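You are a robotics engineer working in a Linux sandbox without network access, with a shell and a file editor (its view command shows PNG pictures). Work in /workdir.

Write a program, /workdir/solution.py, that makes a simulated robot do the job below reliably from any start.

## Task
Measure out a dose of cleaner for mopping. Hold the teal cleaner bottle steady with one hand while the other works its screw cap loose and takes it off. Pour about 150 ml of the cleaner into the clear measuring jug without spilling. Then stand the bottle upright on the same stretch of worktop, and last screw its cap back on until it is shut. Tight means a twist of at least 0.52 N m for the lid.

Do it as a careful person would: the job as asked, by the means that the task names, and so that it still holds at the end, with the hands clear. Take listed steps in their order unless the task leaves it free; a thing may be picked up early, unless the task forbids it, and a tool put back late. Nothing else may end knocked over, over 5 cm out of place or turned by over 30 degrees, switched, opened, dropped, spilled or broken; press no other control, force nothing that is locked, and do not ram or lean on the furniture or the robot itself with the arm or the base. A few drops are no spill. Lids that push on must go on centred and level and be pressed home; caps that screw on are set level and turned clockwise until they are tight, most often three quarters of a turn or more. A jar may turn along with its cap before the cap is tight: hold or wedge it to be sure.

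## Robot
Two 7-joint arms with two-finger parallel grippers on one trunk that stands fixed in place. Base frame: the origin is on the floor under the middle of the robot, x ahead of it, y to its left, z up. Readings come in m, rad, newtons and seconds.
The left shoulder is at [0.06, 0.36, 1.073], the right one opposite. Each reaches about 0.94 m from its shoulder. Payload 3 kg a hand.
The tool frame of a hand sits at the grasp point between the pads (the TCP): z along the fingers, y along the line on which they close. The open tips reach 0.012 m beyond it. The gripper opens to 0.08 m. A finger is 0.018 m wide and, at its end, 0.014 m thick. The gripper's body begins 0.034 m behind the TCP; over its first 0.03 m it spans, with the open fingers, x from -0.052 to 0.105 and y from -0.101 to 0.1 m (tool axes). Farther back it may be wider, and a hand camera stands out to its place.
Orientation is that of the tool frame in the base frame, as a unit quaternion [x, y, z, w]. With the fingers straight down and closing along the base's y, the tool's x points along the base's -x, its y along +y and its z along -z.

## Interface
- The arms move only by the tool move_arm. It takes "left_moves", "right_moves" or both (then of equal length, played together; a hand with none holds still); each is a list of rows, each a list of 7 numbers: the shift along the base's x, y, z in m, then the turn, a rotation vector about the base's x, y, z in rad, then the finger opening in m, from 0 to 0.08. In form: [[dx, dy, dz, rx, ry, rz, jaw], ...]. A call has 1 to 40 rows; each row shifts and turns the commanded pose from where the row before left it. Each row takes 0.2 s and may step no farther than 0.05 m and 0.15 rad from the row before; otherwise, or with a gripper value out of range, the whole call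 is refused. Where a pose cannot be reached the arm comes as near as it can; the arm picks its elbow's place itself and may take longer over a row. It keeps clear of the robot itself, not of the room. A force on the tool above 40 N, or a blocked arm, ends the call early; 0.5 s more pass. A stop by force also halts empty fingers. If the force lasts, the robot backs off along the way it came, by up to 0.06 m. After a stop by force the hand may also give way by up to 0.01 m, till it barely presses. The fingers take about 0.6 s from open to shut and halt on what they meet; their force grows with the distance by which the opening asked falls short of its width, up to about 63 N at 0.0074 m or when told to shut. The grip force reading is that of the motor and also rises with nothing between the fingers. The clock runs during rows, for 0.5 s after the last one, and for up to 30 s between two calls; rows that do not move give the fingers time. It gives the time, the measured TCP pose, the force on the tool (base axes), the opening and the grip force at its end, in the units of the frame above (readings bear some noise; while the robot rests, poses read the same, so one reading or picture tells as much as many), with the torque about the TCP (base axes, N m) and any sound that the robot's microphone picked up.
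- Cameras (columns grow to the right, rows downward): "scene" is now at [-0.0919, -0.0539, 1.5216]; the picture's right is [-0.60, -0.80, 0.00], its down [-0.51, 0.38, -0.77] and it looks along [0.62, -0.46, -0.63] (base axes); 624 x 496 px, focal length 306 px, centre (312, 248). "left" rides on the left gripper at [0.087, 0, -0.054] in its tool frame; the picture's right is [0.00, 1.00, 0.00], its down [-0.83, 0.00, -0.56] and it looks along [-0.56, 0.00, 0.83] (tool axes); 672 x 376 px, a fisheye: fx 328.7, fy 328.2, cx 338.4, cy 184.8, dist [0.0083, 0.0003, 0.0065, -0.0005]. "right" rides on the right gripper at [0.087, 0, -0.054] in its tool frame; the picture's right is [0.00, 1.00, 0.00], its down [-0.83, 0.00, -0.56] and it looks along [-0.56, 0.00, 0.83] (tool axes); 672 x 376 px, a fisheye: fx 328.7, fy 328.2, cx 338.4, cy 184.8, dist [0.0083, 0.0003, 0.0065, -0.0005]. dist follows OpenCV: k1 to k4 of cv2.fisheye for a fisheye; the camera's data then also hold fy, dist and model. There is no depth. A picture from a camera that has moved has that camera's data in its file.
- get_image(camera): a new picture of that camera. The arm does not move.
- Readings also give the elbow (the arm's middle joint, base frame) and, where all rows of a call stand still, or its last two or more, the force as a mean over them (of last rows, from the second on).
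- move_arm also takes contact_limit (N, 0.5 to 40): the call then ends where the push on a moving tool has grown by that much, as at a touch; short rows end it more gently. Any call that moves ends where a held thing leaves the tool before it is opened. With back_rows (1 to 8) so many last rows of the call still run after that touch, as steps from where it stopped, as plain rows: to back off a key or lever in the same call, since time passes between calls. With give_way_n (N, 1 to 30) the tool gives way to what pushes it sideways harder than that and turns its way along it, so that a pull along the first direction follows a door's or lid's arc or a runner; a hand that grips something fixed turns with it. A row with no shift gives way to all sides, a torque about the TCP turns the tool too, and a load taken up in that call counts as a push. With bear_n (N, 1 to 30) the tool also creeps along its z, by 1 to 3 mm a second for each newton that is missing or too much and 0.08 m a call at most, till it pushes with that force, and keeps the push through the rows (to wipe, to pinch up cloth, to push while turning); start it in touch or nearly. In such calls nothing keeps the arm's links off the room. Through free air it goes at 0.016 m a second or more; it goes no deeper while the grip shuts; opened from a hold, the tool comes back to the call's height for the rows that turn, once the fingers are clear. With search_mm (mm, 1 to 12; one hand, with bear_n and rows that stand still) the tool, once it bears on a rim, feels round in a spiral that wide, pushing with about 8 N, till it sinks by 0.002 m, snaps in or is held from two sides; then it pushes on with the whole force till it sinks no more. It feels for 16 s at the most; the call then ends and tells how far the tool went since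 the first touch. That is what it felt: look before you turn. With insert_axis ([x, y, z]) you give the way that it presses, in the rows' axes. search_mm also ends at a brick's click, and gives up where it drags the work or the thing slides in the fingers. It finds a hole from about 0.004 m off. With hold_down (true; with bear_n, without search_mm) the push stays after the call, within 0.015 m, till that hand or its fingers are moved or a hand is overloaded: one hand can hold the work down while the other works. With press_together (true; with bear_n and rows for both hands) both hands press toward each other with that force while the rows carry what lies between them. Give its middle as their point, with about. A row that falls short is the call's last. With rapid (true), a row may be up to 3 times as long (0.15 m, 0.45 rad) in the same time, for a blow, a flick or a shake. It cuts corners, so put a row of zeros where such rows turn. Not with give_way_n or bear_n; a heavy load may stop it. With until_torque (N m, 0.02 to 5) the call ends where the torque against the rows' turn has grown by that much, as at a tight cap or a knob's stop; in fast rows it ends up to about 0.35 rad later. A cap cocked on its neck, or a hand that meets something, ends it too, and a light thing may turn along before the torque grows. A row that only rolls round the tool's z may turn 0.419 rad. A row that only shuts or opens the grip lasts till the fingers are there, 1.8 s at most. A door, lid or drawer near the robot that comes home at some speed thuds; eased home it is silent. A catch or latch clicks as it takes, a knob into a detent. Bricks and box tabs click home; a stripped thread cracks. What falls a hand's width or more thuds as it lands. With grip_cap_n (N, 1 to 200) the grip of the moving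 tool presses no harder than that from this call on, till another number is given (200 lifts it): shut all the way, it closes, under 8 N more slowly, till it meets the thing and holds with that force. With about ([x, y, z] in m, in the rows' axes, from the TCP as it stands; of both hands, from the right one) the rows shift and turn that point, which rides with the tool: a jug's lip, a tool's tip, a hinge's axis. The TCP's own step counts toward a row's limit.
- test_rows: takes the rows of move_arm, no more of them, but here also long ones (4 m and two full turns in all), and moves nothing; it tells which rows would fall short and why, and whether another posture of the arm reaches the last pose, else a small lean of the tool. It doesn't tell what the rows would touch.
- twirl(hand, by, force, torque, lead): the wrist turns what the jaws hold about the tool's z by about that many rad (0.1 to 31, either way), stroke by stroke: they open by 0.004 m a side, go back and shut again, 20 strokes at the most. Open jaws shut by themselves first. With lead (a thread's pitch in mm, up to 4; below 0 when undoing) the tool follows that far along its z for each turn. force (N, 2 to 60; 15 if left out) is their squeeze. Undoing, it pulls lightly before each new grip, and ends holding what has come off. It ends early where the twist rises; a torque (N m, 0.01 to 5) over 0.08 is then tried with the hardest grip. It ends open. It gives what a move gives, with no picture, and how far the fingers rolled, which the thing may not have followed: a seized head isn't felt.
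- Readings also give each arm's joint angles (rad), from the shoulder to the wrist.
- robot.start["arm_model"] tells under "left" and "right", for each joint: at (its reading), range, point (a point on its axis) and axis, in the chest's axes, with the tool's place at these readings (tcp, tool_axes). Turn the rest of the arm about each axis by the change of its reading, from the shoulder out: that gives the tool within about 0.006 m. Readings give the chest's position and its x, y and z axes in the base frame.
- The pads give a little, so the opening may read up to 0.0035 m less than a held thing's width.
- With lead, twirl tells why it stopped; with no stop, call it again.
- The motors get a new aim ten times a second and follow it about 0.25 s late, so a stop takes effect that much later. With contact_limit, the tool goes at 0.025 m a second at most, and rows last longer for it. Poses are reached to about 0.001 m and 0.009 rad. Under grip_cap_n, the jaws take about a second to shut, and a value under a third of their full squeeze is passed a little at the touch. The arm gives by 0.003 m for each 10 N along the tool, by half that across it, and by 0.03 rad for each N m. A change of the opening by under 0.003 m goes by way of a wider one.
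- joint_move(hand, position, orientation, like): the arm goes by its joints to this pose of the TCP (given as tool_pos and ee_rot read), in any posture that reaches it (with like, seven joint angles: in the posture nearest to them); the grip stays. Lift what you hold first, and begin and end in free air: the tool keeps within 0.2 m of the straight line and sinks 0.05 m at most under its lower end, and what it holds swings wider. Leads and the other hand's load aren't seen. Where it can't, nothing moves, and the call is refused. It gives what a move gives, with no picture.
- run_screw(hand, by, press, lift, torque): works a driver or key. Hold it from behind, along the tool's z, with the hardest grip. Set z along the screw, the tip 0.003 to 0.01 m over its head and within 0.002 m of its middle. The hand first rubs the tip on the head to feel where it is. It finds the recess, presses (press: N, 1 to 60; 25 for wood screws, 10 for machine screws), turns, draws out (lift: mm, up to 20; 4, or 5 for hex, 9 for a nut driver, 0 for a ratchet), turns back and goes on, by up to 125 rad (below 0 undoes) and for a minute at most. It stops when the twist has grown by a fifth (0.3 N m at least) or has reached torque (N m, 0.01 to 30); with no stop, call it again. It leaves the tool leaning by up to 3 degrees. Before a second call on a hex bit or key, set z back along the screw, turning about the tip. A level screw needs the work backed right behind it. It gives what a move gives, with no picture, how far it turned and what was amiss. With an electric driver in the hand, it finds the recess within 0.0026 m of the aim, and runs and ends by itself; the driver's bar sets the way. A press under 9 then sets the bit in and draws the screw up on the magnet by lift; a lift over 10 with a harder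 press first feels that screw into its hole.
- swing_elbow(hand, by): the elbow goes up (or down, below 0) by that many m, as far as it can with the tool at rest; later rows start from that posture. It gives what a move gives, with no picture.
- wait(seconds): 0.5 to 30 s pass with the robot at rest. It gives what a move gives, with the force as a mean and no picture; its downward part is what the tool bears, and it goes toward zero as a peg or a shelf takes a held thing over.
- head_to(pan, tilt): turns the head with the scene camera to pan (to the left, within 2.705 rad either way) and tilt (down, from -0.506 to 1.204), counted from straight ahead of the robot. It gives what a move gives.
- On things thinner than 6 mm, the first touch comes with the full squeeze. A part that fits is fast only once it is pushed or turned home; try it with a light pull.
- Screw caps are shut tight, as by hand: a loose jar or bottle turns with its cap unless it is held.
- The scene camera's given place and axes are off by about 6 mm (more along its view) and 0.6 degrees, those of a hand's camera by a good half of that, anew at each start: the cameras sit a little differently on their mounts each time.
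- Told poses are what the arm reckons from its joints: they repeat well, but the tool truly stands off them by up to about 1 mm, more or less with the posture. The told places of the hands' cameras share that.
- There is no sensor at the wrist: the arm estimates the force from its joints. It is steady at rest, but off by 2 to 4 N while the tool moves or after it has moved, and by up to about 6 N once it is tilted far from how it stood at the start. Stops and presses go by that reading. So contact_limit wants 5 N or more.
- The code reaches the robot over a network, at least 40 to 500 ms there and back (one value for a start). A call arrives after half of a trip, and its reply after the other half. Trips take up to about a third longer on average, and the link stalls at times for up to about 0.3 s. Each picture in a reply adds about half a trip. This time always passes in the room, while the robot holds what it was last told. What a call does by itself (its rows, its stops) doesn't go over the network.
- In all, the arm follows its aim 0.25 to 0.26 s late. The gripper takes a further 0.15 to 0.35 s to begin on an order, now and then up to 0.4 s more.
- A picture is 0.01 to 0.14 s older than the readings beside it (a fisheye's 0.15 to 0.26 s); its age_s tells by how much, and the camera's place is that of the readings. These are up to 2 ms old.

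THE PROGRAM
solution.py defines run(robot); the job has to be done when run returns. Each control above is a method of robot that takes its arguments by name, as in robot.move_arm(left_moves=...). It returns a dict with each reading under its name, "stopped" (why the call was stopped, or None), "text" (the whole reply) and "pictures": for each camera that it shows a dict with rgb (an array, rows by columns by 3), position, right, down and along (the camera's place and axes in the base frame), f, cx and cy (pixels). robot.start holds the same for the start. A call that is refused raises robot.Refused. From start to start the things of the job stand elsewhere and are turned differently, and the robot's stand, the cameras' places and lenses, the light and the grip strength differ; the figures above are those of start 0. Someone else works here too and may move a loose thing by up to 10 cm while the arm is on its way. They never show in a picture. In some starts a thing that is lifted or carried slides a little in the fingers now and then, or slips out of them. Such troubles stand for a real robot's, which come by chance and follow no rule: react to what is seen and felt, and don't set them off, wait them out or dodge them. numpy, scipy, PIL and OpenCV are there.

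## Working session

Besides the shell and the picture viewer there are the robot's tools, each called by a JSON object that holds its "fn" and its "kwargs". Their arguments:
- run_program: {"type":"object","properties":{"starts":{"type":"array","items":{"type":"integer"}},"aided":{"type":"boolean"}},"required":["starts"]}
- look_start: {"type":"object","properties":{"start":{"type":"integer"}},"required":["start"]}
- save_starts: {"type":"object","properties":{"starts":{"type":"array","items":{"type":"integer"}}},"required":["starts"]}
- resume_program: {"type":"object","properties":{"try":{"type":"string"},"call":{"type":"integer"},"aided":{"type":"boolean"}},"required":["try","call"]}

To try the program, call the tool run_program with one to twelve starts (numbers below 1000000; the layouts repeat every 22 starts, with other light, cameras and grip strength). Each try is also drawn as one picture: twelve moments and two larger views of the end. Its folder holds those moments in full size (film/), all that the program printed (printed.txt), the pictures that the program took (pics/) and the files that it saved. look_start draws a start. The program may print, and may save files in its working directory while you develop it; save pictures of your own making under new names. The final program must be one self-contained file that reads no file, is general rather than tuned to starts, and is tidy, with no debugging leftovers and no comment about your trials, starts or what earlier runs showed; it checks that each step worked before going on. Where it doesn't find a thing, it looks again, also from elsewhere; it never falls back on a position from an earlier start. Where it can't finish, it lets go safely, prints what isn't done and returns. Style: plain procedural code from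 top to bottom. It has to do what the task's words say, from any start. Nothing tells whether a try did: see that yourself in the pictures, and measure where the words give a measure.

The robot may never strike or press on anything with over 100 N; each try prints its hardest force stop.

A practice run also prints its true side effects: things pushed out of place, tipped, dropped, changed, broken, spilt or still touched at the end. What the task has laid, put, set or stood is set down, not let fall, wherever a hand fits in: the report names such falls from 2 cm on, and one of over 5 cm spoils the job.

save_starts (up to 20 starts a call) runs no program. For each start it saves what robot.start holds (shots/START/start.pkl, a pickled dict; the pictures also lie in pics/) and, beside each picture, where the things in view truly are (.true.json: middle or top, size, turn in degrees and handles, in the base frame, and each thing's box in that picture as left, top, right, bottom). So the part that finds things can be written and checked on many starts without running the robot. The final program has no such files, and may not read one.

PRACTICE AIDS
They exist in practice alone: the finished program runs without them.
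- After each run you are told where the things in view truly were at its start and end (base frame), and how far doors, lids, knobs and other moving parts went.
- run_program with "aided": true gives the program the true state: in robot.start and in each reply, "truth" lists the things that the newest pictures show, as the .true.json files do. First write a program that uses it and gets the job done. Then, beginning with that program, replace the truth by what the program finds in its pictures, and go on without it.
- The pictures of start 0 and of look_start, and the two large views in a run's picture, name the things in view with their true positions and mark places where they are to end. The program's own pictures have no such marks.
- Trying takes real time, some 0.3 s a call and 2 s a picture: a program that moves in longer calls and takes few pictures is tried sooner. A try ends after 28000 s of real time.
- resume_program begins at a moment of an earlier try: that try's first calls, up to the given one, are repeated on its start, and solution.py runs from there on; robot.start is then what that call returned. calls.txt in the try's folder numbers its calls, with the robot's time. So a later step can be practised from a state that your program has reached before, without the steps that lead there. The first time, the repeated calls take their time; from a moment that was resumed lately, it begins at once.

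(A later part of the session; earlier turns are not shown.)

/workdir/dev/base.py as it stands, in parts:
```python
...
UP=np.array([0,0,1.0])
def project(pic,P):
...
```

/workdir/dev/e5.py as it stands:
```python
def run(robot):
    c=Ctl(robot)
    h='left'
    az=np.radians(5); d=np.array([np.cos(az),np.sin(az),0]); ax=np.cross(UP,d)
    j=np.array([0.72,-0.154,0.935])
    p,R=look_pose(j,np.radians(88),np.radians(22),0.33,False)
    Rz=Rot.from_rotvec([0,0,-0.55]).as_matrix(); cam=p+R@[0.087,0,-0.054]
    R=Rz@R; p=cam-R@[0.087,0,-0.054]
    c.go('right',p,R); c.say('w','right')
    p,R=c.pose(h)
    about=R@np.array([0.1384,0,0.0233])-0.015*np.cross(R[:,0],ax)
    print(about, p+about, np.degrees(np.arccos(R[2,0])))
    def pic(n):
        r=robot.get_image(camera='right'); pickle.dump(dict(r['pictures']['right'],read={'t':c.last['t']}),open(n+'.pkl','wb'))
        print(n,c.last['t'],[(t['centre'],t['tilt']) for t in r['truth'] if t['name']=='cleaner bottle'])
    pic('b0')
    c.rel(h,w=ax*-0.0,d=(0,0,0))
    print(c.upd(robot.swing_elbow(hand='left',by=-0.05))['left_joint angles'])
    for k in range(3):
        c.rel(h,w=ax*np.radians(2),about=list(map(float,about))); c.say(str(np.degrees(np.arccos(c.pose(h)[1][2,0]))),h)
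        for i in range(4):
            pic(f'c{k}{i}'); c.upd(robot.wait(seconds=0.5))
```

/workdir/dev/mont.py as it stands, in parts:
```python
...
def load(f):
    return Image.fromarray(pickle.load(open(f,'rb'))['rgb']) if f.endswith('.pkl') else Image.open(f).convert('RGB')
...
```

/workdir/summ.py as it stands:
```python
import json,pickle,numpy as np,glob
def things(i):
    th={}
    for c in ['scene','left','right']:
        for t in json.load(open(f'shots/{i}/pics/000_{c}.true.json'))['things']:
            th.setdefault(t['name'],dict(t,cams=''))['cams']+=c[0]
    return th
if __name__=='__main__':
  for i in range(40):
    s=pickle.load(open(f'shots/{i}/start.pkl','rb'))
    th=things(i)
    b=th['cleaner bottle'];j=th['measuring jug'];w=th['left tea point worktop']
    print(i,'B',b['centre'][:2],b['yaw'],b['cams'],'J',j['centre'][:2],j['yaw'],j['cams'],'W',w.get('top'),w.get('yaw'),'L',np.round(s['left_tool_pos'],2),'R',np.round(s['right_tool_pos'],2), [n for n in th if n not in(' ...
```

View /workdir/m0.png

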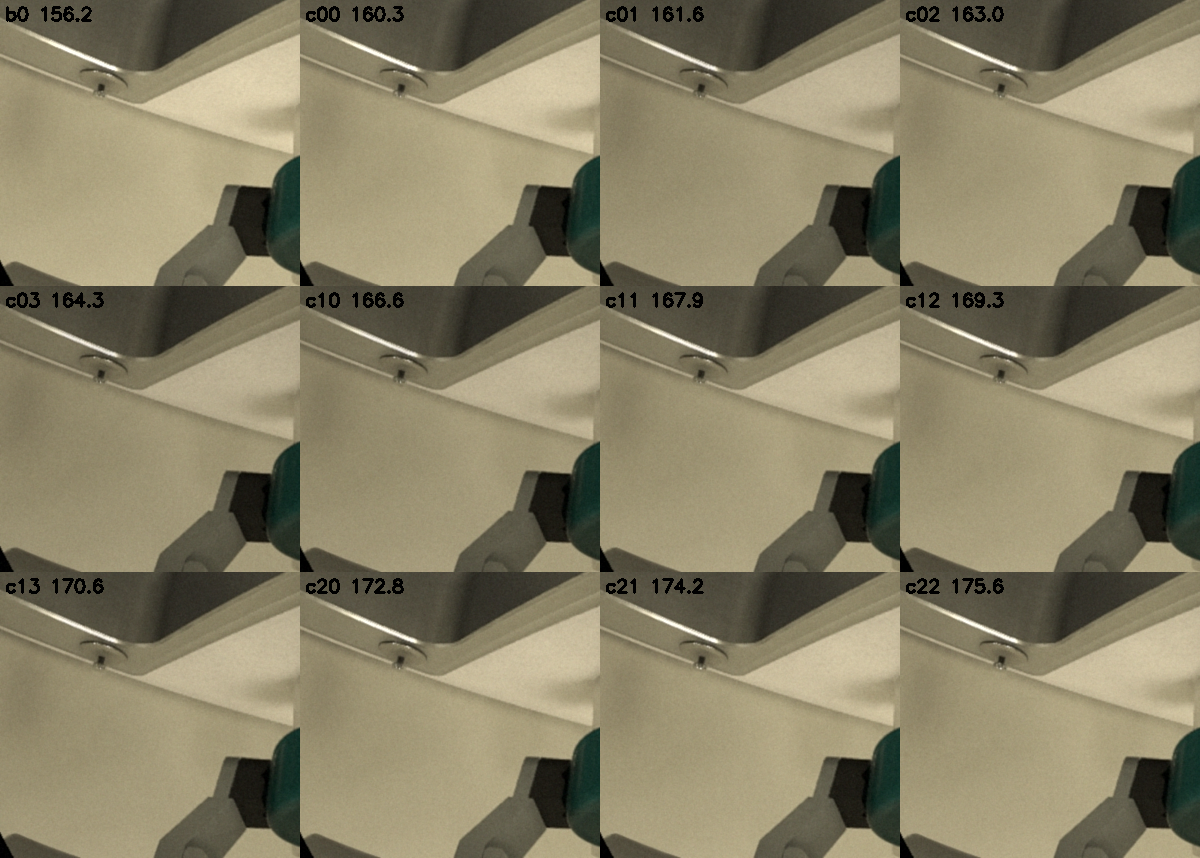

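```bash
cd /workdir; python3 - <<'E'
import pickle,numpy as np,cv2
ims=[]
for n in ['b0']+[f'c{k}{i}' for k in range(3) for i in range(4)][:11]:
    p=pickle.load(open(f'runs/009_start4/{n}.pkl','rb')); im=p['rgb'][110:376,420:672].copy()
    cv2.putText(im,n+' %.1f'%p['read']['t'],(5,20),0,0.6,(0,0,0),2); ims.append(im)
cv2.imwrite('m0.png',np.vstack([np.hstack(ims[k:k+4]) for k in (0,4,8)])[...,::-1])
E
```

```text
(no output)
```

View /workdir/m0.png

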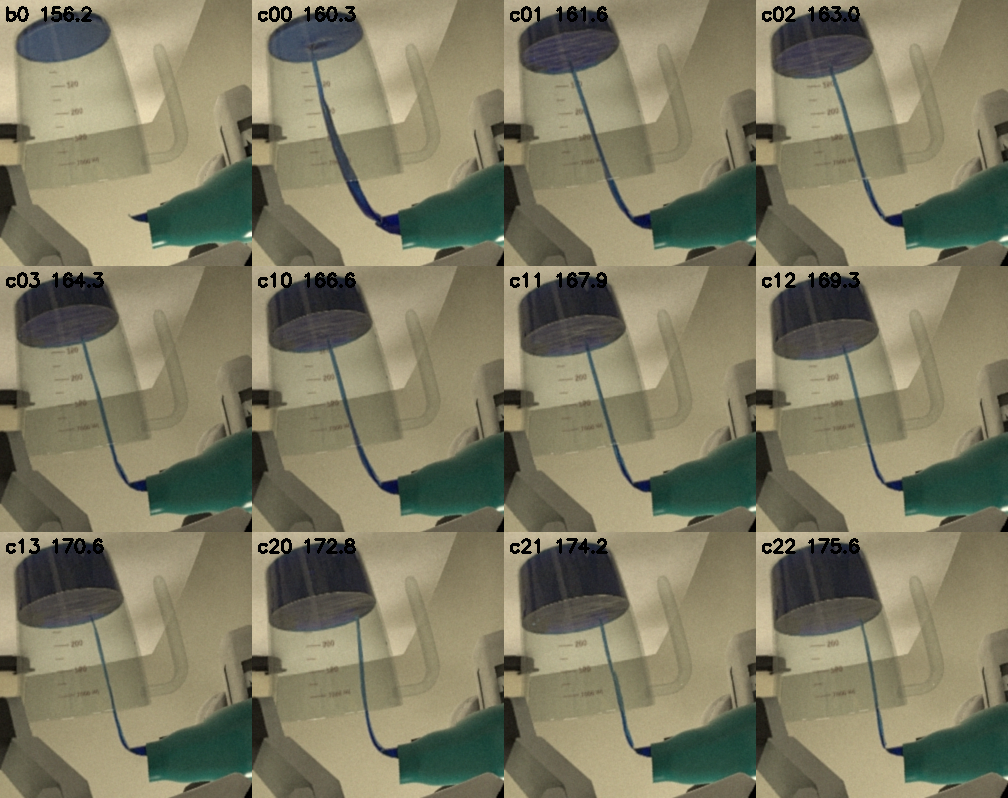

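```bash
cd /workdir; cat > dev/t2.py <<'E'
import sys; sys.path.insert(0,'dev')
from base import *
def teal(rgb):
    f=rgb.astype(np.float32)+6
    return np.log(np.sqrt(f[...,1]*f[...,2])/f[...,0])
def ortho(p,c,u,hw,z0,z1,s):
    U,Z=np.meshgrid(np.arange(-hw,hw,s),np.arange(z1,z0,-s))
    P=np.array([c[0],c[1],0])+U[...,None]*u+Z[...,None]*UP
    uv=project(p,P).astype(np.float32)
    return cv2.remap(p['rgb'],uv[...,0],uv[...,1],cv2.INTER_CUBIC),U,Z
ims=[];prof=[]
for n in ['v2','v4']:
    p=pickle.load(open(f'runs/003_start4/{n}.pkl','rb')); c=np.array([0.698,0.168])
    d=c-p['position'][:2]; d/=np.linalg.norm(d); u=np.array([d[1],-d[0],0])
    im,U,Z=ortho(p,c,u,0.07,0.89,1.18,0.0005); ims.append(im)
    m=teal(im)>0.3
    prof.append([(U[i][m[i]].min(),U[i][m[i]].max()) if m[i].any() else (0,0) for i in range(0,len(m),16)]); zs=Z[::16,0]
for z,a,b in zip(zs,*prof): print('%.3f  a %.4f (%.4f)  b %.4f (%.4f)'%(z-0.91,(a[1]-a[0])/2,(a[1]+a[0])/2,(b[1]-b[0])/2,(b[1]+b[0])/2))
for f,c in [('003_start4/v1',(0.701,-0.156)),('009_start4/b0',(0.72,-0.154))]:
    p=pickle.load(open(f'runs/{f}.pkl','rb')); c=np.array(c)
    d=c-p['position'][:2]; d/=np.linalg.norm(d); u=np.array([d[1],-d[0],0])
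    im,U,Z=ortho(p,c,u,0.12,0.85,1.14,0.0005); ims.append(np.clip((im.astype(float)-60)*1.8,0,255).astype(np.uint8))
h=min(len(i) for i in ims)
cv2.imwrite('m0.png',np.hstack([i[:h] for i in ims])[...,::-1])
E
python3 dev/t2.py
```

```text
0.270  a 0.0000 (0.0000)  b 0.0000 (0.0000)
0.262  a 0.0000 (0.0000)  b 0.0000 (0.0000)
0.254  a 0.0000 (0.0000)  b 0.0000 (0.0000)
0.246  a 0.0178 (0.0048)  b 0.0185 (0.0045)
0.238  a 0.0175 (0.0045)  b 0.0183 (0.0048)
0.230  a 0.0173 (0.0048)  b 0.0183 (0.0048)
0.222  a 0.0145 (0.0050)  b 0.0160 (0.0045)
0.214  a 0.0170 (0.0050)  b 0.0183 (0.0048)
0.206  a 0.0218 (0.0053)  b 0.0205 (0.0045)
0.198  a 0.0268 (0.0053)  b 0.0215 (0.0045)
0.190  a 0.0313 (0.0053)  b 0.0215 (0.0045)
0.182  a 0.0358 (0.0053)  b 0.0220 (0.0045)
0.174  a 0.0408 (0.0053)  b 0.0240 (0.0055)
0.166  a 0.0455 (0.0055)  b 0.0263 (0.0058)
0.158  a 0.0478 (0.0058)  b 0.0288 (0.0053)
0.150  a 0.0490 (0.0060)  b 0.0300 (0.0050)
0.142  a 0.0488 (0.0058)  b 0.0300 (0.0055)
0.134  a 0.0485 (0.0060)  b 0.0298 (0.0063)
0.126  a 0.0485 (0.0055)  b 0.0298 (0.0063)
0.118  a 0.0483 (0.0053)  b 0.0295 (0.0060)
0.110  a 0.0480 (0.0055)  b 0.0288 (0.0063)
0.102  a 0.0478 (0.0058)  b 0.0283 (0.0068)
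0.094  a 0.0478 (0.0058)  b 0.0275 (0.0060)
0.086  a 0.0478 (0.0058)  b 0.0260 (0.0060)
0.078  a 0.0478 (0.0058)  b 0.0255 (0.0060)
0.070  a 0.0473 (0.0063)  b 0.0260 (0.0050)
0.062  a 0.0473 (0.0058)  b 0.0253 (0.0048)
0.054  a 0.0470 (0.0065)  b 0.0255 (0.0040)
0.046  a 0.0473 (0.0063)  b 0.0248 (0.0038)
0.038  a 0.0473 (0.0063)  b 0.0230 (0.0030)
0.030  a 0.0473 (0.0063)  b 0.0210 (0.0045)
0.022  a 0.0470 (0.0060)  b 0.0203 (0.0043)
0.014  a 0.0468 (0.0063)  b 0.0210 (0.0035)
0.006  a 0.0463 (0.0068)  b 0.0205 (0.0025)
-0.002  a 0.0460 (0.0065)  b 0.0213 (0.0033)
-0.010  a 0.0398 (0.0083)  b 0.0208 (0.0018)
-0.018  a 0.0000 (0.0000)  b 0.0218 (0.0028)
```

View /workdir/m0.png

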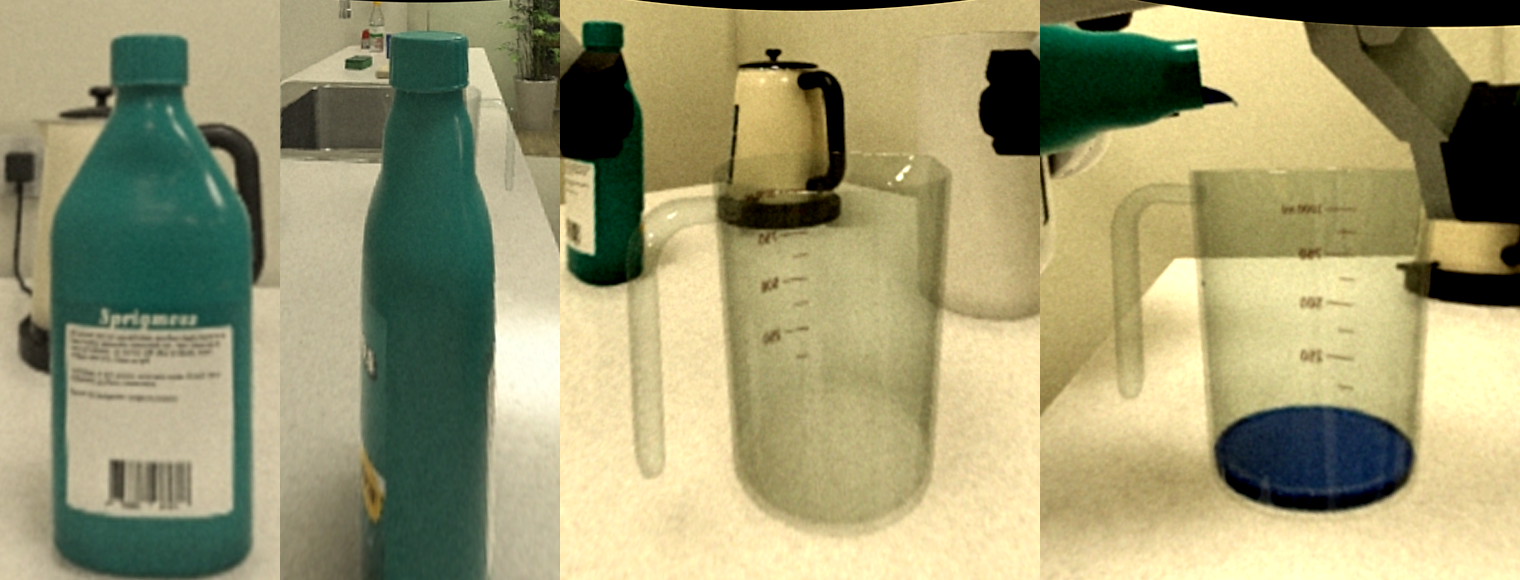

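```bash
cd /workdir; cat > dev/t3.py <<'E'
import sys; sys.path.insert(0,'dev'); sys.path.insert(0,'.')
from base import *
np.set_printoptions(precision=4,suppress=True,linewidth=160)
# rectify pad regions into the nominal tool frame (plane through the TCP facing the camera)
tiles=[];store=[]
for i in range(40):
    s=pickle.load(open(f'shots/{i}/start.pkl','rb'))
    for h in ['left','right']:
        p=s['pictures'][h]; R=Rot.from_quat(s[h+'_ee_rot']).as_matrix(); t=np.array(s[h+'_tool_pos'])
        if i<2: print(R.T@(p['position']-t),R.T@p['along'],R.T@p['right'],p['f'],p['cx'],p['cy'],p['dist'],p['rgb'].shape)
        Y,V=np.meshgrid(np.arange(-0.08,0.08,0.0005),np.arange(-0.025,0.03,0.0005))
        P=np.stack([-V*0.527,Y,-V*0.85],-1)@R.T+t
        uv=project(p,P).astype(np.float32)
        im=cv2.remap(p['rgb'],uv[...,0],uv[...,1],cv2.INTER_LINEAR); store.append(im)
        if len(tiles)<24: tiles.append(im)
np.save('dev/pads.npy',np.array(store))
cv2.imwrite('m0.png',np.vstack([np.hstack(tiles[k:k+4]) for k in range(0,24,4)])[...,::-1])
E
python3 dev/t3.py
```

```text
[ 0.0877 -0.0001 -0.0534] [-0.562   0.0011  0.8271] [-0.0004  1.     -0.0017] 328.7 338.4 184.8 [ 0.0083  0.0003  0.0065 -0.0005] (376, 672, 3)
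[ 0.0875  0.     -0.0546] [-0.563   0.0009  0.8265] [-0.0003  1.     -0.0013] 328.7 338.4 184.8 [ 0.0083  0.0003  0.0065 -0.0005] (376, 672, 3)
[ 0.0856  0.0004 -0.0534] [-0.5624  0.0013  0.8269] [ 0.0017  1.     -0.0005] 328.7 338.4 184.8 [ 0.0083  0.0003  0.0065 -0.0005] (376, 672, 3)
[ 0.086   0.0003 -0.0543] [-0.5625  0.0011  0.8268] [0.0025 1.     0.0005] 328.7 338.4 184.8 [ 0.0083  0.0003  0.0065 -0.0005] (376, 672, 3)
```

View /workdir/m0.png

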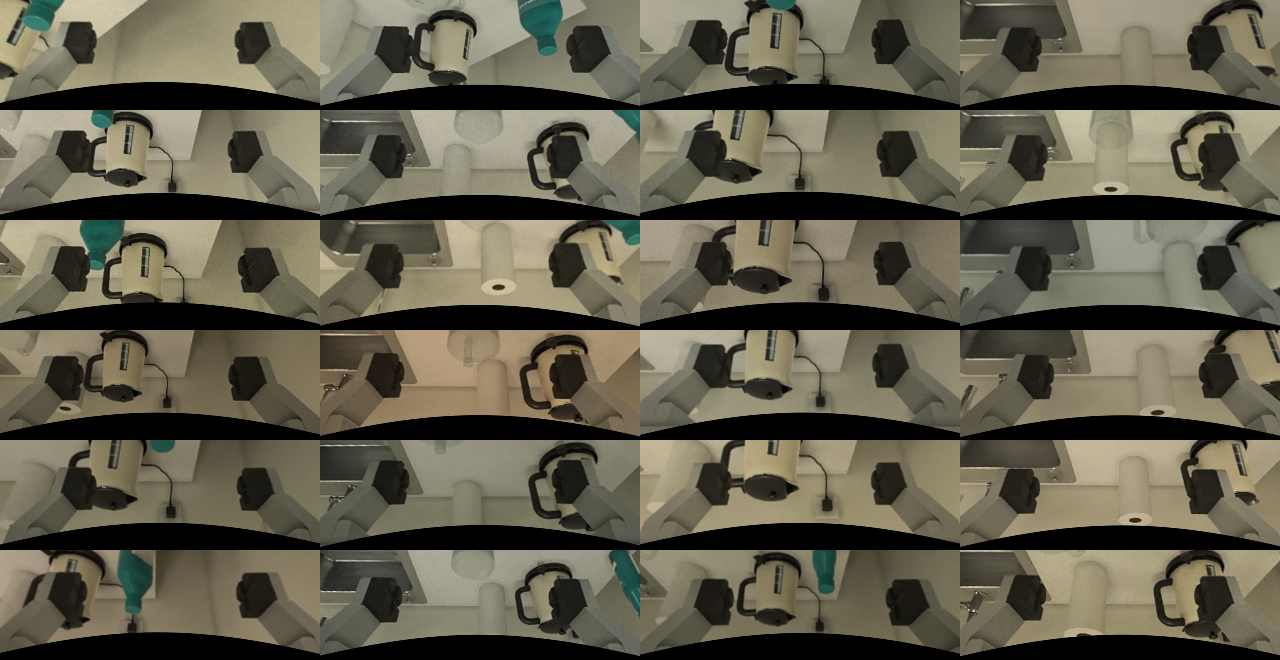

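```bash
cd /workdir; cat > dev/t4.py <<'E'
import numpy as np,cv2
S=np.load('dev/pads.npy').astype(np.float32).mean(-1)
# right pad in left camera pictures: clean background
tiles=[];cs=[]
for k in range(0,80,2):
    g=S[k][:80,200:]; m=(g<0.5*np.median(g[:10])).astype(np.uint8)
    lo=np.percentile(g[m>0],50); m=(g<lo*1.45).astype(np.uint8)
    n,l,st,ce=cv2.connectedComponentsWithStats(m); i=1+st[1:,4].argmax()
    if 700<st[i,4]<1300:
        cs.append(ce[i]); tiles.append(cv2.getRectSubPix(np.log(g/lo+1e-2),(56,56),tuple(map(float,ce[i]))))
print(len(cs),np.mean(cs,0),np.std(cs,0))
T=np.median(tiles,0); T=cv2.resize(T,None,fx=8,fy=8,interpolation=cv2.INTER_CUBIC)
m=(T<0.33).astype(np.uint8); c=max(cv2.findContours(m,0,1)[0],key=len); a=cv2.approxPolyDP(c,5,True)
im=cv2.cvtColor(np.clip(T*150+40,0,255).astype(np.uint8),8); cv2.polylines(im,[a],True,(0,0,255)); cv2.imwrite('m0.png',im)
P=((a[:,0]+0.5)/8-0.5-27.5+np.mean(cs,0)); print(np.round(np.c_[(P[:,0]+200)*0.5-80,P[:,1]*0.5-25],1).tolist())
E
python3 dev/t4.py
```

```text
33 [48.57131155 43.71390379] [4.43547157 4.80048839]
[[49.4, -13.3], [39.6, -13.0], [38.6, -11.6], [38.6, -9.9], [36.8, -8.7], [36.1, -6.4], [36.0, -3.2], [36.6, -0.6], [38.0, 0.8], [37.4, 3.5], [38.6, 7.6], [45.9, 7.8], [53.9, -1.0], [50.4, -11.9]]
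```

View /workdir/m0.png

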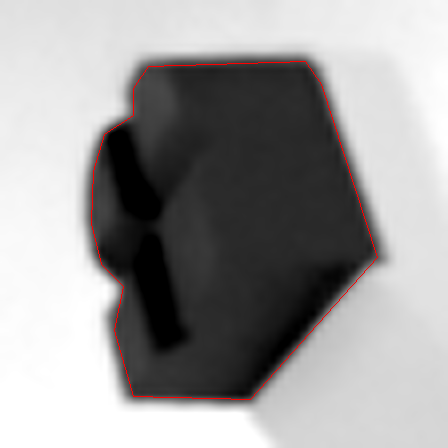

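```bash
cd /workdir; cat > dev/p_see.py <<'E'
import cv2
import numpy as np
from scipy.optimize import least_squares
from scipy.spatial.transform import Rotation

UP = np.array([0.0, 0.0, 1.0])
HANDS = ("left", "right")

# Shapes, as rows of: height, half width, half thickness, squareness of the section.
BODY = [(0.0, 0.046, 0.027, 2.6), (0.006, 0.05, 0.031, 2.6), (0.15, 0.05, 0.031, 2.6),
        (0.162, 0.048, 0.029, 2.5), (0.178, 0.04, 0.0245, 2.3), (0.194, 0.0305, 0.0228, 2.1),
        (0.206, 0.023, 0.0215, 2.0), (0.216, 0.018, 0.018, 2.0), (0.2265, 0.0165, 0.0165, 2.0)]
CAPPED = np.array(BODY + [(0.2275, 0.0195, 0.0195, 2.0), (0.251, 0.0195, 0.0195, 2.0)])
UNCAPPED = np.array(BODY + [(0.248, 0.0165, 0.0165, 2.0)])
JUG_HEIGHT, JUG_FOOT, JUG_RIM = 0.145, 0.05, 0.0595
# Outline of an open finger pad as its hand camera sees it (mm, across and down).
PAD = np.array([(49.6, -13.3), (39.2, -13.0), (36.6, -8.2), (36.1, -2.0), (38.4, 7.6),
                (45.9, 7.8), (53.9, -1.0)]) / 1000


def turn(vector):
    return Rotation.from_rotvec(vector).as_matrix()


def level(angle):
    """Level unit vectors at these azimuths."""
    return np.stack([np.cos(angle), np.sin(angle), np.zeros_like(angle)], -1)


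def grid(*axes):
    return np.stack(np.meshgrid(*axes, indexing="ij"), -1).reshape(-1, len(axes))


# ---------------------------------------------------------------- pictures

def lens(pic, angle):
    """How much the fisheye stretches this angle off its axis."""
    return 1 + sum(k * angle ** (2 * i + 2) for i, k in enumerate(pic["dist"]))


def project(pic, points):
    d = points - pic["position"]
    x, y, z = d @ pic["right"], d @ pic["down"], d @ pic["along"]
    if pic.get("model") == "fisheye":
        r = np.hypot(x, y) + 1e-9
        angle = np.minimum(np.arctan2(r, z), 1.5)
        scale = angle * lens(pic, angle) / r
    else:
        scale = 1 / np.maximum(z, 1e-3)
    return np.stack([pic["cx"] + pic["f"] * x * scale,
                     pic["cy"] + pic.get("fy", pic["f"]) * y * scale], -1)


def rays(pic, pixels):
    x = (pixels[..., 0] - pic["cx"]) / pic["f"]
    y = (pixels[..., 1] - pic["cy"]) / pic.get("fy", pic["f"])
    z = np.ones_like(x)
    if pic.get("model") == "fisheye":
        r = angle = np.hypot(x, y) + 1e-9
        for _ in range(5):
            angle = r / lens(pic, angle)
        z = r / np.tan(angle)
    d = np.stack([x, y, z], -1) @ np.array([pic["right"], pic["down"], pic["along"]])
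    return d / np.linalg.norm(d, axis=-1, keepdims=True)


def develop(pic):
    """Adds white-balanced colours and log brightness to a picture."""
    rgb = cv2.GaussianBlur(pic["rgb"].astype(np.float32), (0, 0), 0.7)
    grey = rgb.mean(-1)
    white = np.median(rgb[grey > np.percentile(grey, 60)], axis=0)
    colour = rgb / white
    return dict(pic, colour=colour, bright=np.log(colour.mean(-1) + 0.03))


def sample(pic, image, points):
    """The image's values where these points appear; NaN outside of the picture."""
    uv = project(pic, points).astype(np.float32)
    flat = uv.reshape(-1, uv.shape[-2], 2)
    parts = [cv2.remap(image, flat[i:i + 30000], None, cv2.INTER_LINEAR, borderValue=(np.nan,) * 4)
             for i in range(0, len(flat), 30000)]
    return np.concatenate(parts).reshape(uv.shape[:-1] + image.shape[2:])


def darker(pic, inner, outer, most):
    """By how much the inner points look darker than the outer ones, up to a limit."""
    step = sample(pic, pic["bright"], outer) - sample(pic, pic["bright"], inner)
    return np.clip(np.nan_to_num(step), -most, most)


def climb(score, best, steps):
    """Refines a maximum of score on ever finer grids."""
    around = grid(*[np.arange(-2, 3)] * len(best))
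    for step in steps:
        tries = best + around * step
        scores = score(tries)
        best = tries[scores.argmax()]
    return best, scores.max()


def mount_error(pic, tcp, axes):
    """How far a hand camera sits off its told place (tool axes), from the open pads in its view."""
    edge = np.roll(PAD, -1, 0) - PAD
    line = (PAD + np.linspace(0.15, 0.85, 5)[:, None, None] * edge).reshape(-1, 2)
    out = np.tile(edge[:, ::-1] * [-1, 1] / np.linalg.norm(edge, axis=1)[:, None], (5, 1))
    plane = np.array([(0, 1, 0), (-0.527, 0, -0.85)])
    inner, outer = [np.vstack([p, p * [-1, 1]]) @ plane for p in (line - 7e-4 * out, line + 7e-4 * out)]

    def score(shifts):
        seen = [tcp + (p - shifts[:, None]) @ axes.T for p in (inner, outer)]
        return np.tanh(darker(pic, *seen, 3.0) / 0.8).mean(-1)

    shifts = grid(*[np.arange(-0.012, 0.0121, 0.001)] * 3)
    return climb(score, shifts[score(shifts).argmax()], (5e-4, 2e-4, 1e-4))


# ---------------------------------------------------------------- fitting shapes to outlines

def teal(pic):
    """Mask of what has the colour of the bottle and its cap."""
    red, green, blue = np.moveaxis(pic["colour"] + 0.03, -1, 0)
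    core = (np.sqrt(green * blue) > 1.55 * red) & (blue > 0.8 * green) & (blue < 1.35 * green)
    core = cv2.morphologyEx(core.astype(np.uint8), cv2.MORPH_OPEN, np.ones((3, 3)))
    tint = (green + blue) / 2 - red
    near = cv2.dilate(tint * core, np.ones((7, 7)))
    return (((tint > 0.45 * near) & (near > 0)) | (core > 0)).astype(np.uint8)


def blobs(mask, least):
    """Outlines of the patches of a mask, the largest first."""
    found = cv2.findContours(mask, cv2.RETR_EXTERNAL, cv2.CHAIN_APPROX_NONE)[0]
    found = sorted(found, key=cv2.contourArea, reverse=True)
    return [c[:, 0].astype(float) for c in found if cv2.contourArea(c) > least]


def outline_rays(pic, outline, count=150):
    """Rays that graze a thing: through its outline, save where the picture cuts it."""
    along = np.roll(outline, -2, 0) - np.roll(outline, 2, 0)
    outline = outline + 0.45 * along[:, ::-1] * [-1, 1] / (np.linalg.norm(along, axis=1)[:, None] + 1e-6)
    height, width = pic["bright"].shape
    outline = outline[((outline > 2) & (outline < [width - 3, height - 3])).all(1)]
    return pic["position"], rays(pic, outline[::max(1, len(outline) // count)])


def miss(view, shape, foot, axes):
    """How far each ray passes outside of a shape; below zero where it goes through."""
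    eye, way = (view[0] - foot) @ axes, view[1] @ axes
    top = shape[-1, 0]

    def distance(t):
        x, y, z = np.moveaxis(eye + t[..., None] * way[:, None], -1, 0)
        a, b, n = (np.interp(z, shape[:, 0], shape[:, k]) for k in (1, 2, 3))
        side = np.hypot(x, y) * (1 - (np.abs(x / a) ** n + np.abs(y / b) ** n + 1e-12) ** (-1 / n))
        return np.maximum(side, np.abs(z - top / 2) - top / 2)

    middle = way @ (top / 2 * UP - eye)
    for span in (top / 2 + shape[:, 1].max(), 0.012):
        t = middle[:, None] + np.linspace(-span, span, 31)
        d = distance(t)
        middle = t[np.arange(len(t)), d.argmin(1)]
    return d.min(1)


def fit(misses, guess, slack):
    """The numbers near guess that make the rays graze, and the share of rays that then do."""
    guess = np.array(guess, float)
    best = guess
    for scale in (0.008, 0.0015):
        def residual(x):
            m = misses(x) / scale
            return np.r_[np.sign(m) * np.sqrt(np.log1p(m * m)), (x - guess) / slack]
        best = least_squares(residual, best, x_scale=slack, diff_step=None, max_nfev=25, xtol=1e-5, ftol=1e-4).x
    return best, np.mean(np.abs(misses(best)) < 0.003)


def meet(lines):
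    """The point nearest to these lines (eye, direction), and its greatest distance from them."""
    across = [np.eye(3) - np.outer(way, way) for _, way in lines]
    point = np.linalg.solve(sum(across) + 1e-9 * np.eye(3), sum(m @ eye for m, (eye, _) in zip(across, lines)))
    return point, max(np.linalg.norm(m @ (point - eye)) for m, (eye, _) in zip(across, lines))


def find_bottle(pics):
    """Foot and yaw of the capped, standing bottle from two or more pictures, or None."""
    seen = [(pic, found[0]) for pic in pics for found in [blobs(teal(pic), 500)] if found]
    if len(seen) < 2:
        return None
    middle, spread = meet([(pic["position"], rays(pic, outline.mean(0))) for pic, outline in seen])
    if spread > 0.07:
        return None
    views = [outline_rays(pic, outline) for pic, outline in seen]
    weights = [1.0 if pic.get("model") == "fisheye" else 0.3 for pic, _ in seen]

    def misses(x):
        return np.concatenate([w * miss(v, CAPPED, x[:3], turn(x[3] * UP)) for v, w in zip(views, weights)])

    fits = [fit(misses, [*(middle - 0.12 * UP), yaw], np.array([0.05, 0.05, 0.05, 2.0])) for yaw in (0.0, 1.05, 2.1)]
    best, share = max(fits, key=lambda f: f[1])
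    return (best[:3], best[3], share) if share > 0.6 else None


# ---------------------------------------------------------------- worktop and jug

def find_worktop(pics, foot):
    """Front left corner of the worktop under foot and the azimuth from its front to its back."""
    length = np.arange(-0.5, 1.0, 0.02)[:, None]

    def front(tries):
        inward, right = level(tries[:, :1]), level(tries[:, :1] - np.pi / 2)
        line = foot - tries[:, 1, None, None] * inward + length * right
        return sum(darker(p, line - 0.006 * inward, line + 0.006 * inward, 0.25).mean(-1) for p in pics)

    tries = grid(np.arange(-1.2, 1.2, 0.012), np.arange(0.015, 0.45, 0.005))
    (angle, depth), front_score = climb(front, tries[front(tries).argmax()], (0.002, 0.001))
    inward, left = level(angle), level(angle + np.pi / 2)
    corners = foot - depth * inward + np.arange(0.02, 0.75, 0.003)[:, None] * left
    line = corners[:, None] + np.arange(0.02, 0.55, 0.01)[:, None] * inward
    ends = sum(darker(p, line + 0.008 * left, line - 0.008 * left, 0.2).mean(-1) for p in pics)
    return corners[ends.argmax()], angle, front_score, ends.max()


def jug_edges(eye, centre):
    """Points on the jug's foot, rim and flanks as seen from eye, with the way out of its outline."""
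    to_eye = eye - centre
    facing = np.arctan2(to_eye[:, 1], to_eye[:, 0])[:, None]
    flare = (JUG_RIM - JUG_FOOT) / JUG_HEIGHT
    graze = np.arccos(np.clip((JUG_FOOT + flare * to_eye[:, 2]) / np.hypot(to_eye[:, 0], to_eye[:, 1]), 0, 0.95))[:, None]
    arc, rise = np.linspace(-1, 1, 16), np.linspace(0.05, 0.9, 12)
    around = np.hstack([graze * arc, np.pi + (np.pi - graze) * arc, graze + 0 * rise, -graze + 0 * rise])
    height = np.r_[0 * arc, 1 + 0 * arc, rise, rise][:, None] * JUG_HEIGHT
    out = level(facing + around)
    points = centre[:, None] + (JUG_FOOT + flare * height) * out + height * UP
    sight = points - eye
    normal = np.cross(sight, np.cross(UP, out))
    normal[:, 32:] = out[:, 32:]
    normal *= np.sign(np.sum(normal * (points - centre[:, None] - 0.07 * UP), -1, keepdims=True))
    return points, normal / np.linalg.norm(normal, axis=-1, keepdims=True), np.linalg.norm(sight, axis=-1, keepdims=True)


def find_jug(pics, places):
    """Of these places, the one where the faint outline of the jug shows best, and how well."""
    def score(spots):
        centres = np.c_[spots, np.full(len(spots), places[0, 2])]
        total = 0
        for pic in pics:
            points, normal, far = jug_edges(pic["position"], centres)
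            step = normal * far * 2.0 / pic["f"]
            contrast = darker(pic, points - step, points + step, 1.0)
            total = total + (np.clip(contrast, -0.06, 0.06) * (np.abs(contrast) < 0.4)).mean(-1) / 0.06
        return total / len(pics)

    scores = score(places[:, :2])
    best, top = climb(score, places[scores.argmax(), :2], (0.002, 0.0007))
    rival = scores[np.linalg.norm(places[:, :2] - best, axis=1) > 0.04].max(initial=0)
    return np.r_[best, places[0, 2]], top, rival
E
cat > dev/t5.py <<'E'
import sys,time,pickle; sys.path.insert(0,'dev'); sys.path.insert(0,'.')
from p_see import *
from summ import things
np.set_printoptions(precision=1,suppress=True,linewidth=200)
E=[];M=[]
for i in range(int(sys.argv[1]),int(sys.argv[2])):
    t0=time.time()
    s=pickle.load(open(f'shots/{i}/start.pkl','rb')); th=things(i)
    pics={k:develop(p) for k,p in s['pictures'].items()}; ms=[]
    for h in HANDS:
        R=Rotation.from_quat(s[h+'_ee_rot']).as_matrix()
        d,sc=mount_error(pics[h],np.array(s[h+'_tool_pos']),R); pics[h]['position']=pics[h]['position']+R@d; ms.append(round(float(sc),2)); M.append(d*1000)
    P=list(pics.values())
    r=find_bottle(P)
    if r is None: print(i,'no bottle'); continue
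    foot,yaw,share=r; b=th['cleaner bottle']; w=th['left tea point worktop']
    eb=(foot-[*b['centre'][:2],0.91])*1000; ey=(np.degrees(yaw)-b['yaw']+90)%180-90
    corner,ang,fs,es=find_worktop(P,foot)
    a=np.radians(w['yaw']+90); tc=np.array(w['top'])-0.298*level(a)+0.3735*level(a+np.pi/2)
    g=grid(np.arange(0.05,0.75,0.005),np.arange(0.05,0.5,0.005))
    places=corner+g[:,:1]*level(ang-np.pi/2)+g[:,1:]*level(ang)
    places=places[np.linalg.norm(places-foot,axis=1)>0.08]
    j,top,riv=find_jug(P,places); ej=(j[:2]-th['measuring jug']['centre'][:2])*1000
    E.append([*eb,ey,*ej])
    print(i,ms,'B',eb,'%.1f %.2f'%(ey,share),'W',(corner-tc)[:2]*1000,'%.1f %.2f %.2f'%(np.degrees(ang-a),fs,es),'J',ej,'%.2f %.2f'%(top,riv),'%.1fs'%(time.time()-t0))
print(np.mean(E,0),np.std(E,0),np.mean(M,0),np.std(M,0))
E
python3 dev/t5.py 0 22
```

```text
0 no bottle
1 [0.82, 0.73] B [-1.1 -0.1 -2.4] 1.8 0.62 W [-20.8  -4.7] 0.8 0.44 0.35 J [  8.1 -15.7] 0.82 0.40 1.5s
2 [0.74, 0.79] B [ 3.4 -4.  -2.2] -4.9 0.71 W [-6.3 -4.1] -0.3 0.58 0.54 J [17.9 -1.4] 0.91 0.33 1.5s
3 [0.75, 0.68] B [-1.4  1.3 -0.2] 2.2 0.61 W [-18.6   2.1] 0.4 0.50 0.44 J [10.6  1.3] 0.83 0.43 1.9s
4 [0.77, 0.78] B [-0.4 -1.  -1.4] -2.2 0.71 W [-13.4   6.5] 0.0 0.61 0.60 J [19.3 -1.4] 0.74 0.59 1.6s
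5 [0.78, 0.79] B [ 0.7 -2.4 -2.6] -0.7 0.61 W [-10.5   5.3] -0.3 0.50 0.50 J [-9.7 11.7] 0.82 0.38 1.4s
6 [0.83, 0.8] B [ 2.5 -2.   0.3] -2.3 0.68 W [-19.8   0.4] 0.2 0.50 0.46 J [-19.9   2.9] 0.99 0.44 2.6s
7 [0.71, 0.75] B [ 2.6 -0.2 -3.6] 0.8 0.60 W [-13.   8.] 0.3 0.55 0.37 J [  6.7 -18.7] 0.86 0.38 2.7s
8 [0.79, 0.82] B [ 3.4  2.4 -3.9] 1.9 0.69 W [-9.5 13.1] -0.1 0.50 0.45 J [-14.7   6.8] 0.70 0.35 2.7s
9 [0.78, 0.74] B [ 1.5 -1.7 -2.2] 3.2 0.69 W [-8.9  1. ] -0.1 0.50 0.57 J [-13.4   4.7] 0.94 0.37 1.9s
10 [0.75, 0.7] B [ 4.9 -1.5 -1.6] -1.5 0.68 W [-12.8   9.4] -0.3 0.47 0.49 J [15.4  8. ] 0.82 0.39 1.7s
11 [0.82, 0.76] B [ 2.2  0.4 -0.7] 1.8 0.77 W [-7.2  6.9] -0.3 0.52 0.46 J [-13.7  -6.9] 0.80 0.41 1.6s
12 [0.75, 0.79] B [ 2.2  0.8 -3.6] 0.9 0.61 W [-9.6 14.5] -0.1 0.49 0.43 J [18.2  4.5] 0.85 0.42 1.4s
13 [0.8, 0.7] B [-1.9 -0.3  0.1] 4.2 0.65 W [-9.1  9.8] -0.6 0.45 0.53 J [-4.6 -9.6] 0.74 0.36 2.8s
14 [0.75, 0.78] B [ 0.4 -1.5 -1.2] 1.1 0.73 W [-20.2   4.4] 0.5 0.54 0.49 J [  2.4 -18.1] 0.94 0.33 2.3s
15 [0.79, 0.76] B [-0.5 -2.  -2.3] -5.5 0.69 W [-10.6  -0.1] -0.3 0.57 0.60 J [ -5.6 -14.5] 0.58 0.42 2.6s
16 [0.84, 0.72] B [ 0.5 -1.1 -0.4] -7.9 0.63 W [-14.5   0.4] 0.0 0.63 0.40 J [16.2  7.5] 0.65 0.39 2.5s
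17 [0.83, 0.76] B [ 2.  -1.7 -0.6] 6.4 0.72 W [-14.5   6.9] 0.3 0.57 0.56 J [-11.5   0.1] 0.77 0.42 2.5s
18 [0.73, 0.71] B [ 2.7 -3.9  2.4] -0.4 0.70 W [-13.1  -0.3] -0.1 0.46 0.49 J [-11.6   8.1] 0.84 0.44 2.5s
19 [0.83, 0.79] B [-0.8 -0.4  0.1] -1.8 0.72 W [-14.1   6. ] 0.1 0.56 0.55 J [ 10.2 -11.6] 0.94 0.49 3.1s
20 [0.75, 0.69] B [ 0.3 -2.4 -1.3] 7.6 0.68 W [-18.3  -6.2] 0.2 0.38 0.36 J [-12.3  -8.9] 0.62 0.31 2.9s
21 [0.75, 0.75] B [ 0.  -0.7  1.9] 4.2 0.75 W [-21.2  -1.5] 0.8 0.54 0.46 J [-13.9   5.9] 0.89 0.56 1.7s
[ 1.1 -1.  -1.2  0.4 -0.3 -2.2] [ 1.8  1.5  1.6  3.7 13.1  9.4] [-1.6 -0.   2. ] [2.4 2.1 3. ]
```

```bash
cd /workdir; cat > dev/t6.py <<'E'
import sys,time,pickle; sys.path.insert(0,'dev'); sys.path.insert(0,'.')
from p_see import *
from summ import things
np.set_printoptions(precision=4,suppress=True,linewidth=200)
D=[];MD={}
for i in range(40):
    s=pickle.load(open(f'shots/{i}/start.pkl','rb')); b=things(i)['cleaner bottle']
    for h in HANDS:
        p=develop(s['pictures'][h]); R=Rotation.from_quat(s[h+'_ee_rot']).as_matrix()
        d,_=mount_error(p,np.array(s[h+'_tool_pos']),R); p['position']=p['position']+R@d; MD[i,h]=d
        o=blobs(teal(p),500)[0]
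        D.append((outline_rays(p,o,120),R,np.array([*b['centre'][:2],0.91]),np.radians(b['yaw'])))
for f,h in [('003_start4/v2','right'),('003_start4/v3','right'),('003_start4/v4','left'),('003_start4/v5','left'),('003_start4/v9','right'),('004_start4/w0','right')]:
    q=pickle.load(open(f'runs/{f}.pkl','rb')); p=develop(q); R=Rotation.from_quat(q['read'][h+'_ee_rot']).as_matrix()
    p['position']=p['position']+R@MD[4,h]; b=[t for t in q['truth'] if t['name']=='cleaner bottle'][0]
    D.append((outline_rays(p,blobs(teal(p),500)[0],400),R,np.array([*b['centre'][:2],0.91]),np.radians(b['yaw'])))
Z=np.array([0,0.008,0.08,0.148,0.162,0.178,0.194,0.206,0.216,0.2265])
def shape(x):
    a,b,n=x[:10],x[10:20],x[20:30]
    return np.vstack([np.c_[Z,a,b,n],[(0.2275,x[30],x[30],2),(x[31],x[30],x[30],2)]])
x0=np.r_[[np.interp(Z,CAPPED[:,0],CAPPED[:,k]) for k in(1,2,3)]].ravel(); x0=np.r_[x0,0.0195,0.251,0,0,0]
sl=np.r_[[0.003]*20,[0.5]*10,0.003,0.003,[0.005]*3]
W=np.zeros((len(D),3))
def one(k,x,w):
    (eye,way),R,foot,yaw=D[k]
    return miss((eye+R@x[32:35],way@turn(w).T),shape(x),foot,turn(yaw*UP))
rob=lambda m:np.sign(m)*np.sqrt(np.log1p((m/0.0015)**2))
x=x0
for it in range(4):
    for k in range(len(D)):
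        W[k]=least_squares(lambda w:np.r_[rob(one(k,x,w)),w/0.003],W[k],x_scale=0.005,max_nfev=8).x
    x=least_squares(lambda x:np.r_[np.concatenate([rob(one(k,x,W[k])) for k in range(len(D))]),3*(x-x0)/sl],x,x_scale=sl,max_nfev=4).x
    m=np.concatenate([one(k,x,W[k]) for k in range(len(D))]); print(it,np.mean(np.abs(m)<0.003),np.median(np.abs(m)),x[32:],W.std(0),flush=True)
print(shape(x))
E
python3 dev/t6.py
```

```text
0 0.716958165161125 0.0008662453165291811 [-0.0001  0.      0.0007] [0.0032 0.0038 0.0031]
1 0.7356012556858222 0.0007946082223472832 [-0.0001  0.0001  0.001 ] [0.0033 0.0032 0.0033]
2 0.7389326670510603 0.0007915941322951869 [-0.0001  0.0001  0.0011] [0.0035 0.0033 0.0034]
3 0.742135947209943 0.0007828932491037727 [-0.0001  0.0001  0.0012] [0.0036 0.0035 0.0035]
[[0.     0.0462 0.0289 2.833 ]
 [0.008  0.0492 0.008  2.9442]
 [0.08   0.0476 0.0263 2.9973]
 [0.148  0.0488 0.0293 2.6474]
 [0.162  0.0469 0.0281 2.6914]
 [0.178  0.0386 0.0226 2.6026]
 [0.194  0.029  0.0214 2.2989]
 [0.206  0.0216 0.0203 2.1006]
 [0.216  0.0165 0.0167 1.8315]
 [0.2265 0.0187 0.0182 2.1282]
 [0.2275 0.0184 0.0184 2.    ]
 [0.2486 0.0184 0.0184 2.    ]]
```

```bash
cd /workdir; cat > dev/t7.py <<'E'
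import sys,time,pickle; sys.path.insert(0,'dev'); sys.path.insert(0,'.')
from p_see import *
from summ import things
tiles=[]
for i,h in [(0,'left'),(0,'right'),(16,'left'),(16,'right'),(20,'left'),(20,'right'),(13,'left'),(13,'scene'),(17,'left'),(17,'right')]:
    s=pickle.load(open(f'shots/{i}/start.pkl','rb')); b=things(i)['cleaner bottle']; p=develop(s['pictures'][h])
    if h!='scene':
        R=Rotation.from_quat(s[h+'_ee_rot']).as_matrix(); d,_=mount_error(p,np.array(s[h+'_tool_pos']),R); p['position']=p['position']+R@d
    o=blobs(teal(p),300)[0]; v=outline_rays(p,o,400); m=miss(v,CAPPED,np.array([*b['centre'][:2],0.91]),turn(np.radians(b['yaw'])*UP))
    c=(o.min(0)+o.max(0))/2; im=cv2.resize(cv2.getRectSubPix(p['rgb'],(181,181),tuple(c)),None,fx=1.6,fy=1.6)
    for q,e in zip(project(p,v[0]+v[1]),m):
        cv2.circle(im,tuple(((q-c+90.5)*1.6-0.5).round().astype(int)),0,(255,0,0) if e>0.003 else (0,0,255) if e<-0.003 else (255,255,0),-1)
    tiles.append(im)
cv2.imwrite('m0.png',np.vstack([np.hstack(tiles[:5]),np.hstack(tiles[5:])])[...,::-1])
E
python3 dev/t7.py
```

```text
(no output)
```

View /workdir/m0.png

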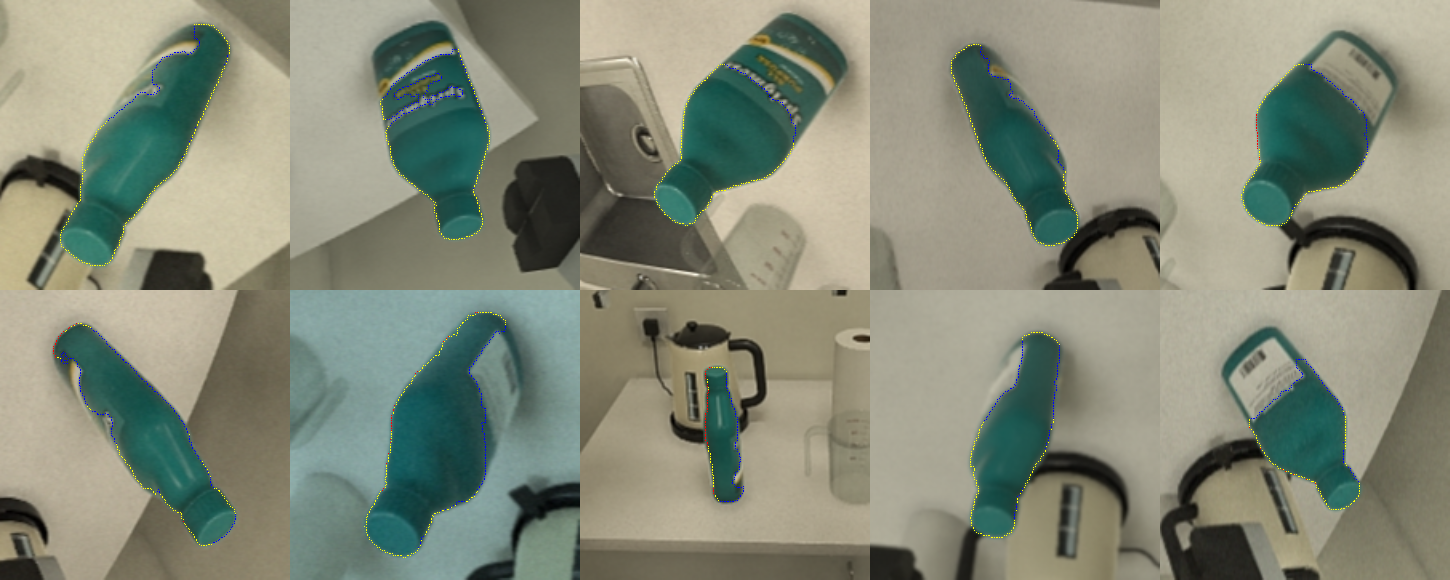

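```bash
cd /workdir; python3 - <<'E'
import re
s=open('dev/p_see.py').read()
a=s.index('def teal(pic):'); b=s.index('def blobs(')
s=s[:a]+'''def teal(pic):
    """Mask of what has the colour of the bottle and its cap, closed across the label."""
    red, green, blue = np.moveaxis(pic["colour"] + 0.03, -1, 0)
    core = (np.sqrt(green * blue) > 1.4 * red) & (blue > 0.8 * green) & (blue < 1.35 * green)
    core = cv2.morphologyEx(core.astype(np.uint8), cv2.MORPH_OPEN, np.ones((2, 2)), anchor=(0, 0)) & core
    tint = (green + blue) / 2 - red
    near = cv2.dilate(tint * core, np.ones((5, 5)))
    mask = (((tint > 0.4 * near) & (near > 0)) | (core > 0)).astype(np.uint8)
    return cv2.morphologyEx(mask, cv2.MORPH_CLOSE, cv2.getStructuringElement(cv2.MORPH_ELLIPSE, (15, 15)))


'''+s[b:]
s=s.replace("    core = cv2.morphologyEx(core.astype(np.uint8), cv2.MORPH_OPEN, np.ones((2, 2)), anchor=(0, 0)) & core\n","    core = cv2.medianBlur(core.astype(np.uint8), 3)\n")
open('dev/p_see.py','w').write(s)
s=open('dev/t6.py').read()
s=s.replace("a,b,n=x[:10],x[10:20],x[20:30]","a,b,n=x[:10].copy(),x[10:20].copy(),x[20:30].copy(); a[1:3]=a[3]; b[1:3]=b[3]; n[:3]=n[3]; n[8:]=2; b[8:]=a[8:]")
s=s.replace("range(4):\n    for k","range(3):\n    for k")
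open('dev/t6.py','w').write(s)
E
python3 dev/t6.py
```

```text
0 0.7792979988491784 0.0007795118010932607 [-0.     -0.     -0.0002] [0.0031 0.0034 0.0032]
1 0.7830062016495108 0.0007282248466653164 [-0.     -0.     -0.0001] [0.0033 0.0034 0.0034]
2 0.783325874304712 0.0007263325302019275 [ 0.      0.     -0.0001] [0.0034 0.0034 0.0034]
[[0.     0.0469 0.0289 2.8089]
 [0.008  0.0492 0.0281 2.8089]
 [0.08   0.0492 0.0281 2.8089]
 [0.148  0.0492 0.0281 2.8089]
 [0.162  0.0482 0.0296 2.7187]
 [0.178  0.0401 0.0234 2.8352]
 [0.194  0.0304 0.0219 2.4189]
 [0.206  0.0235 0.0214 2.2116]
 [0.216  0.0182 0.0182 2.    ]
 [0.2265 0.0178 0.0178 2.    ]
 [0.2275 0.0192 0.0192 2.    ]
 [0.25   0.0192 0.0192 2.    ]]
```

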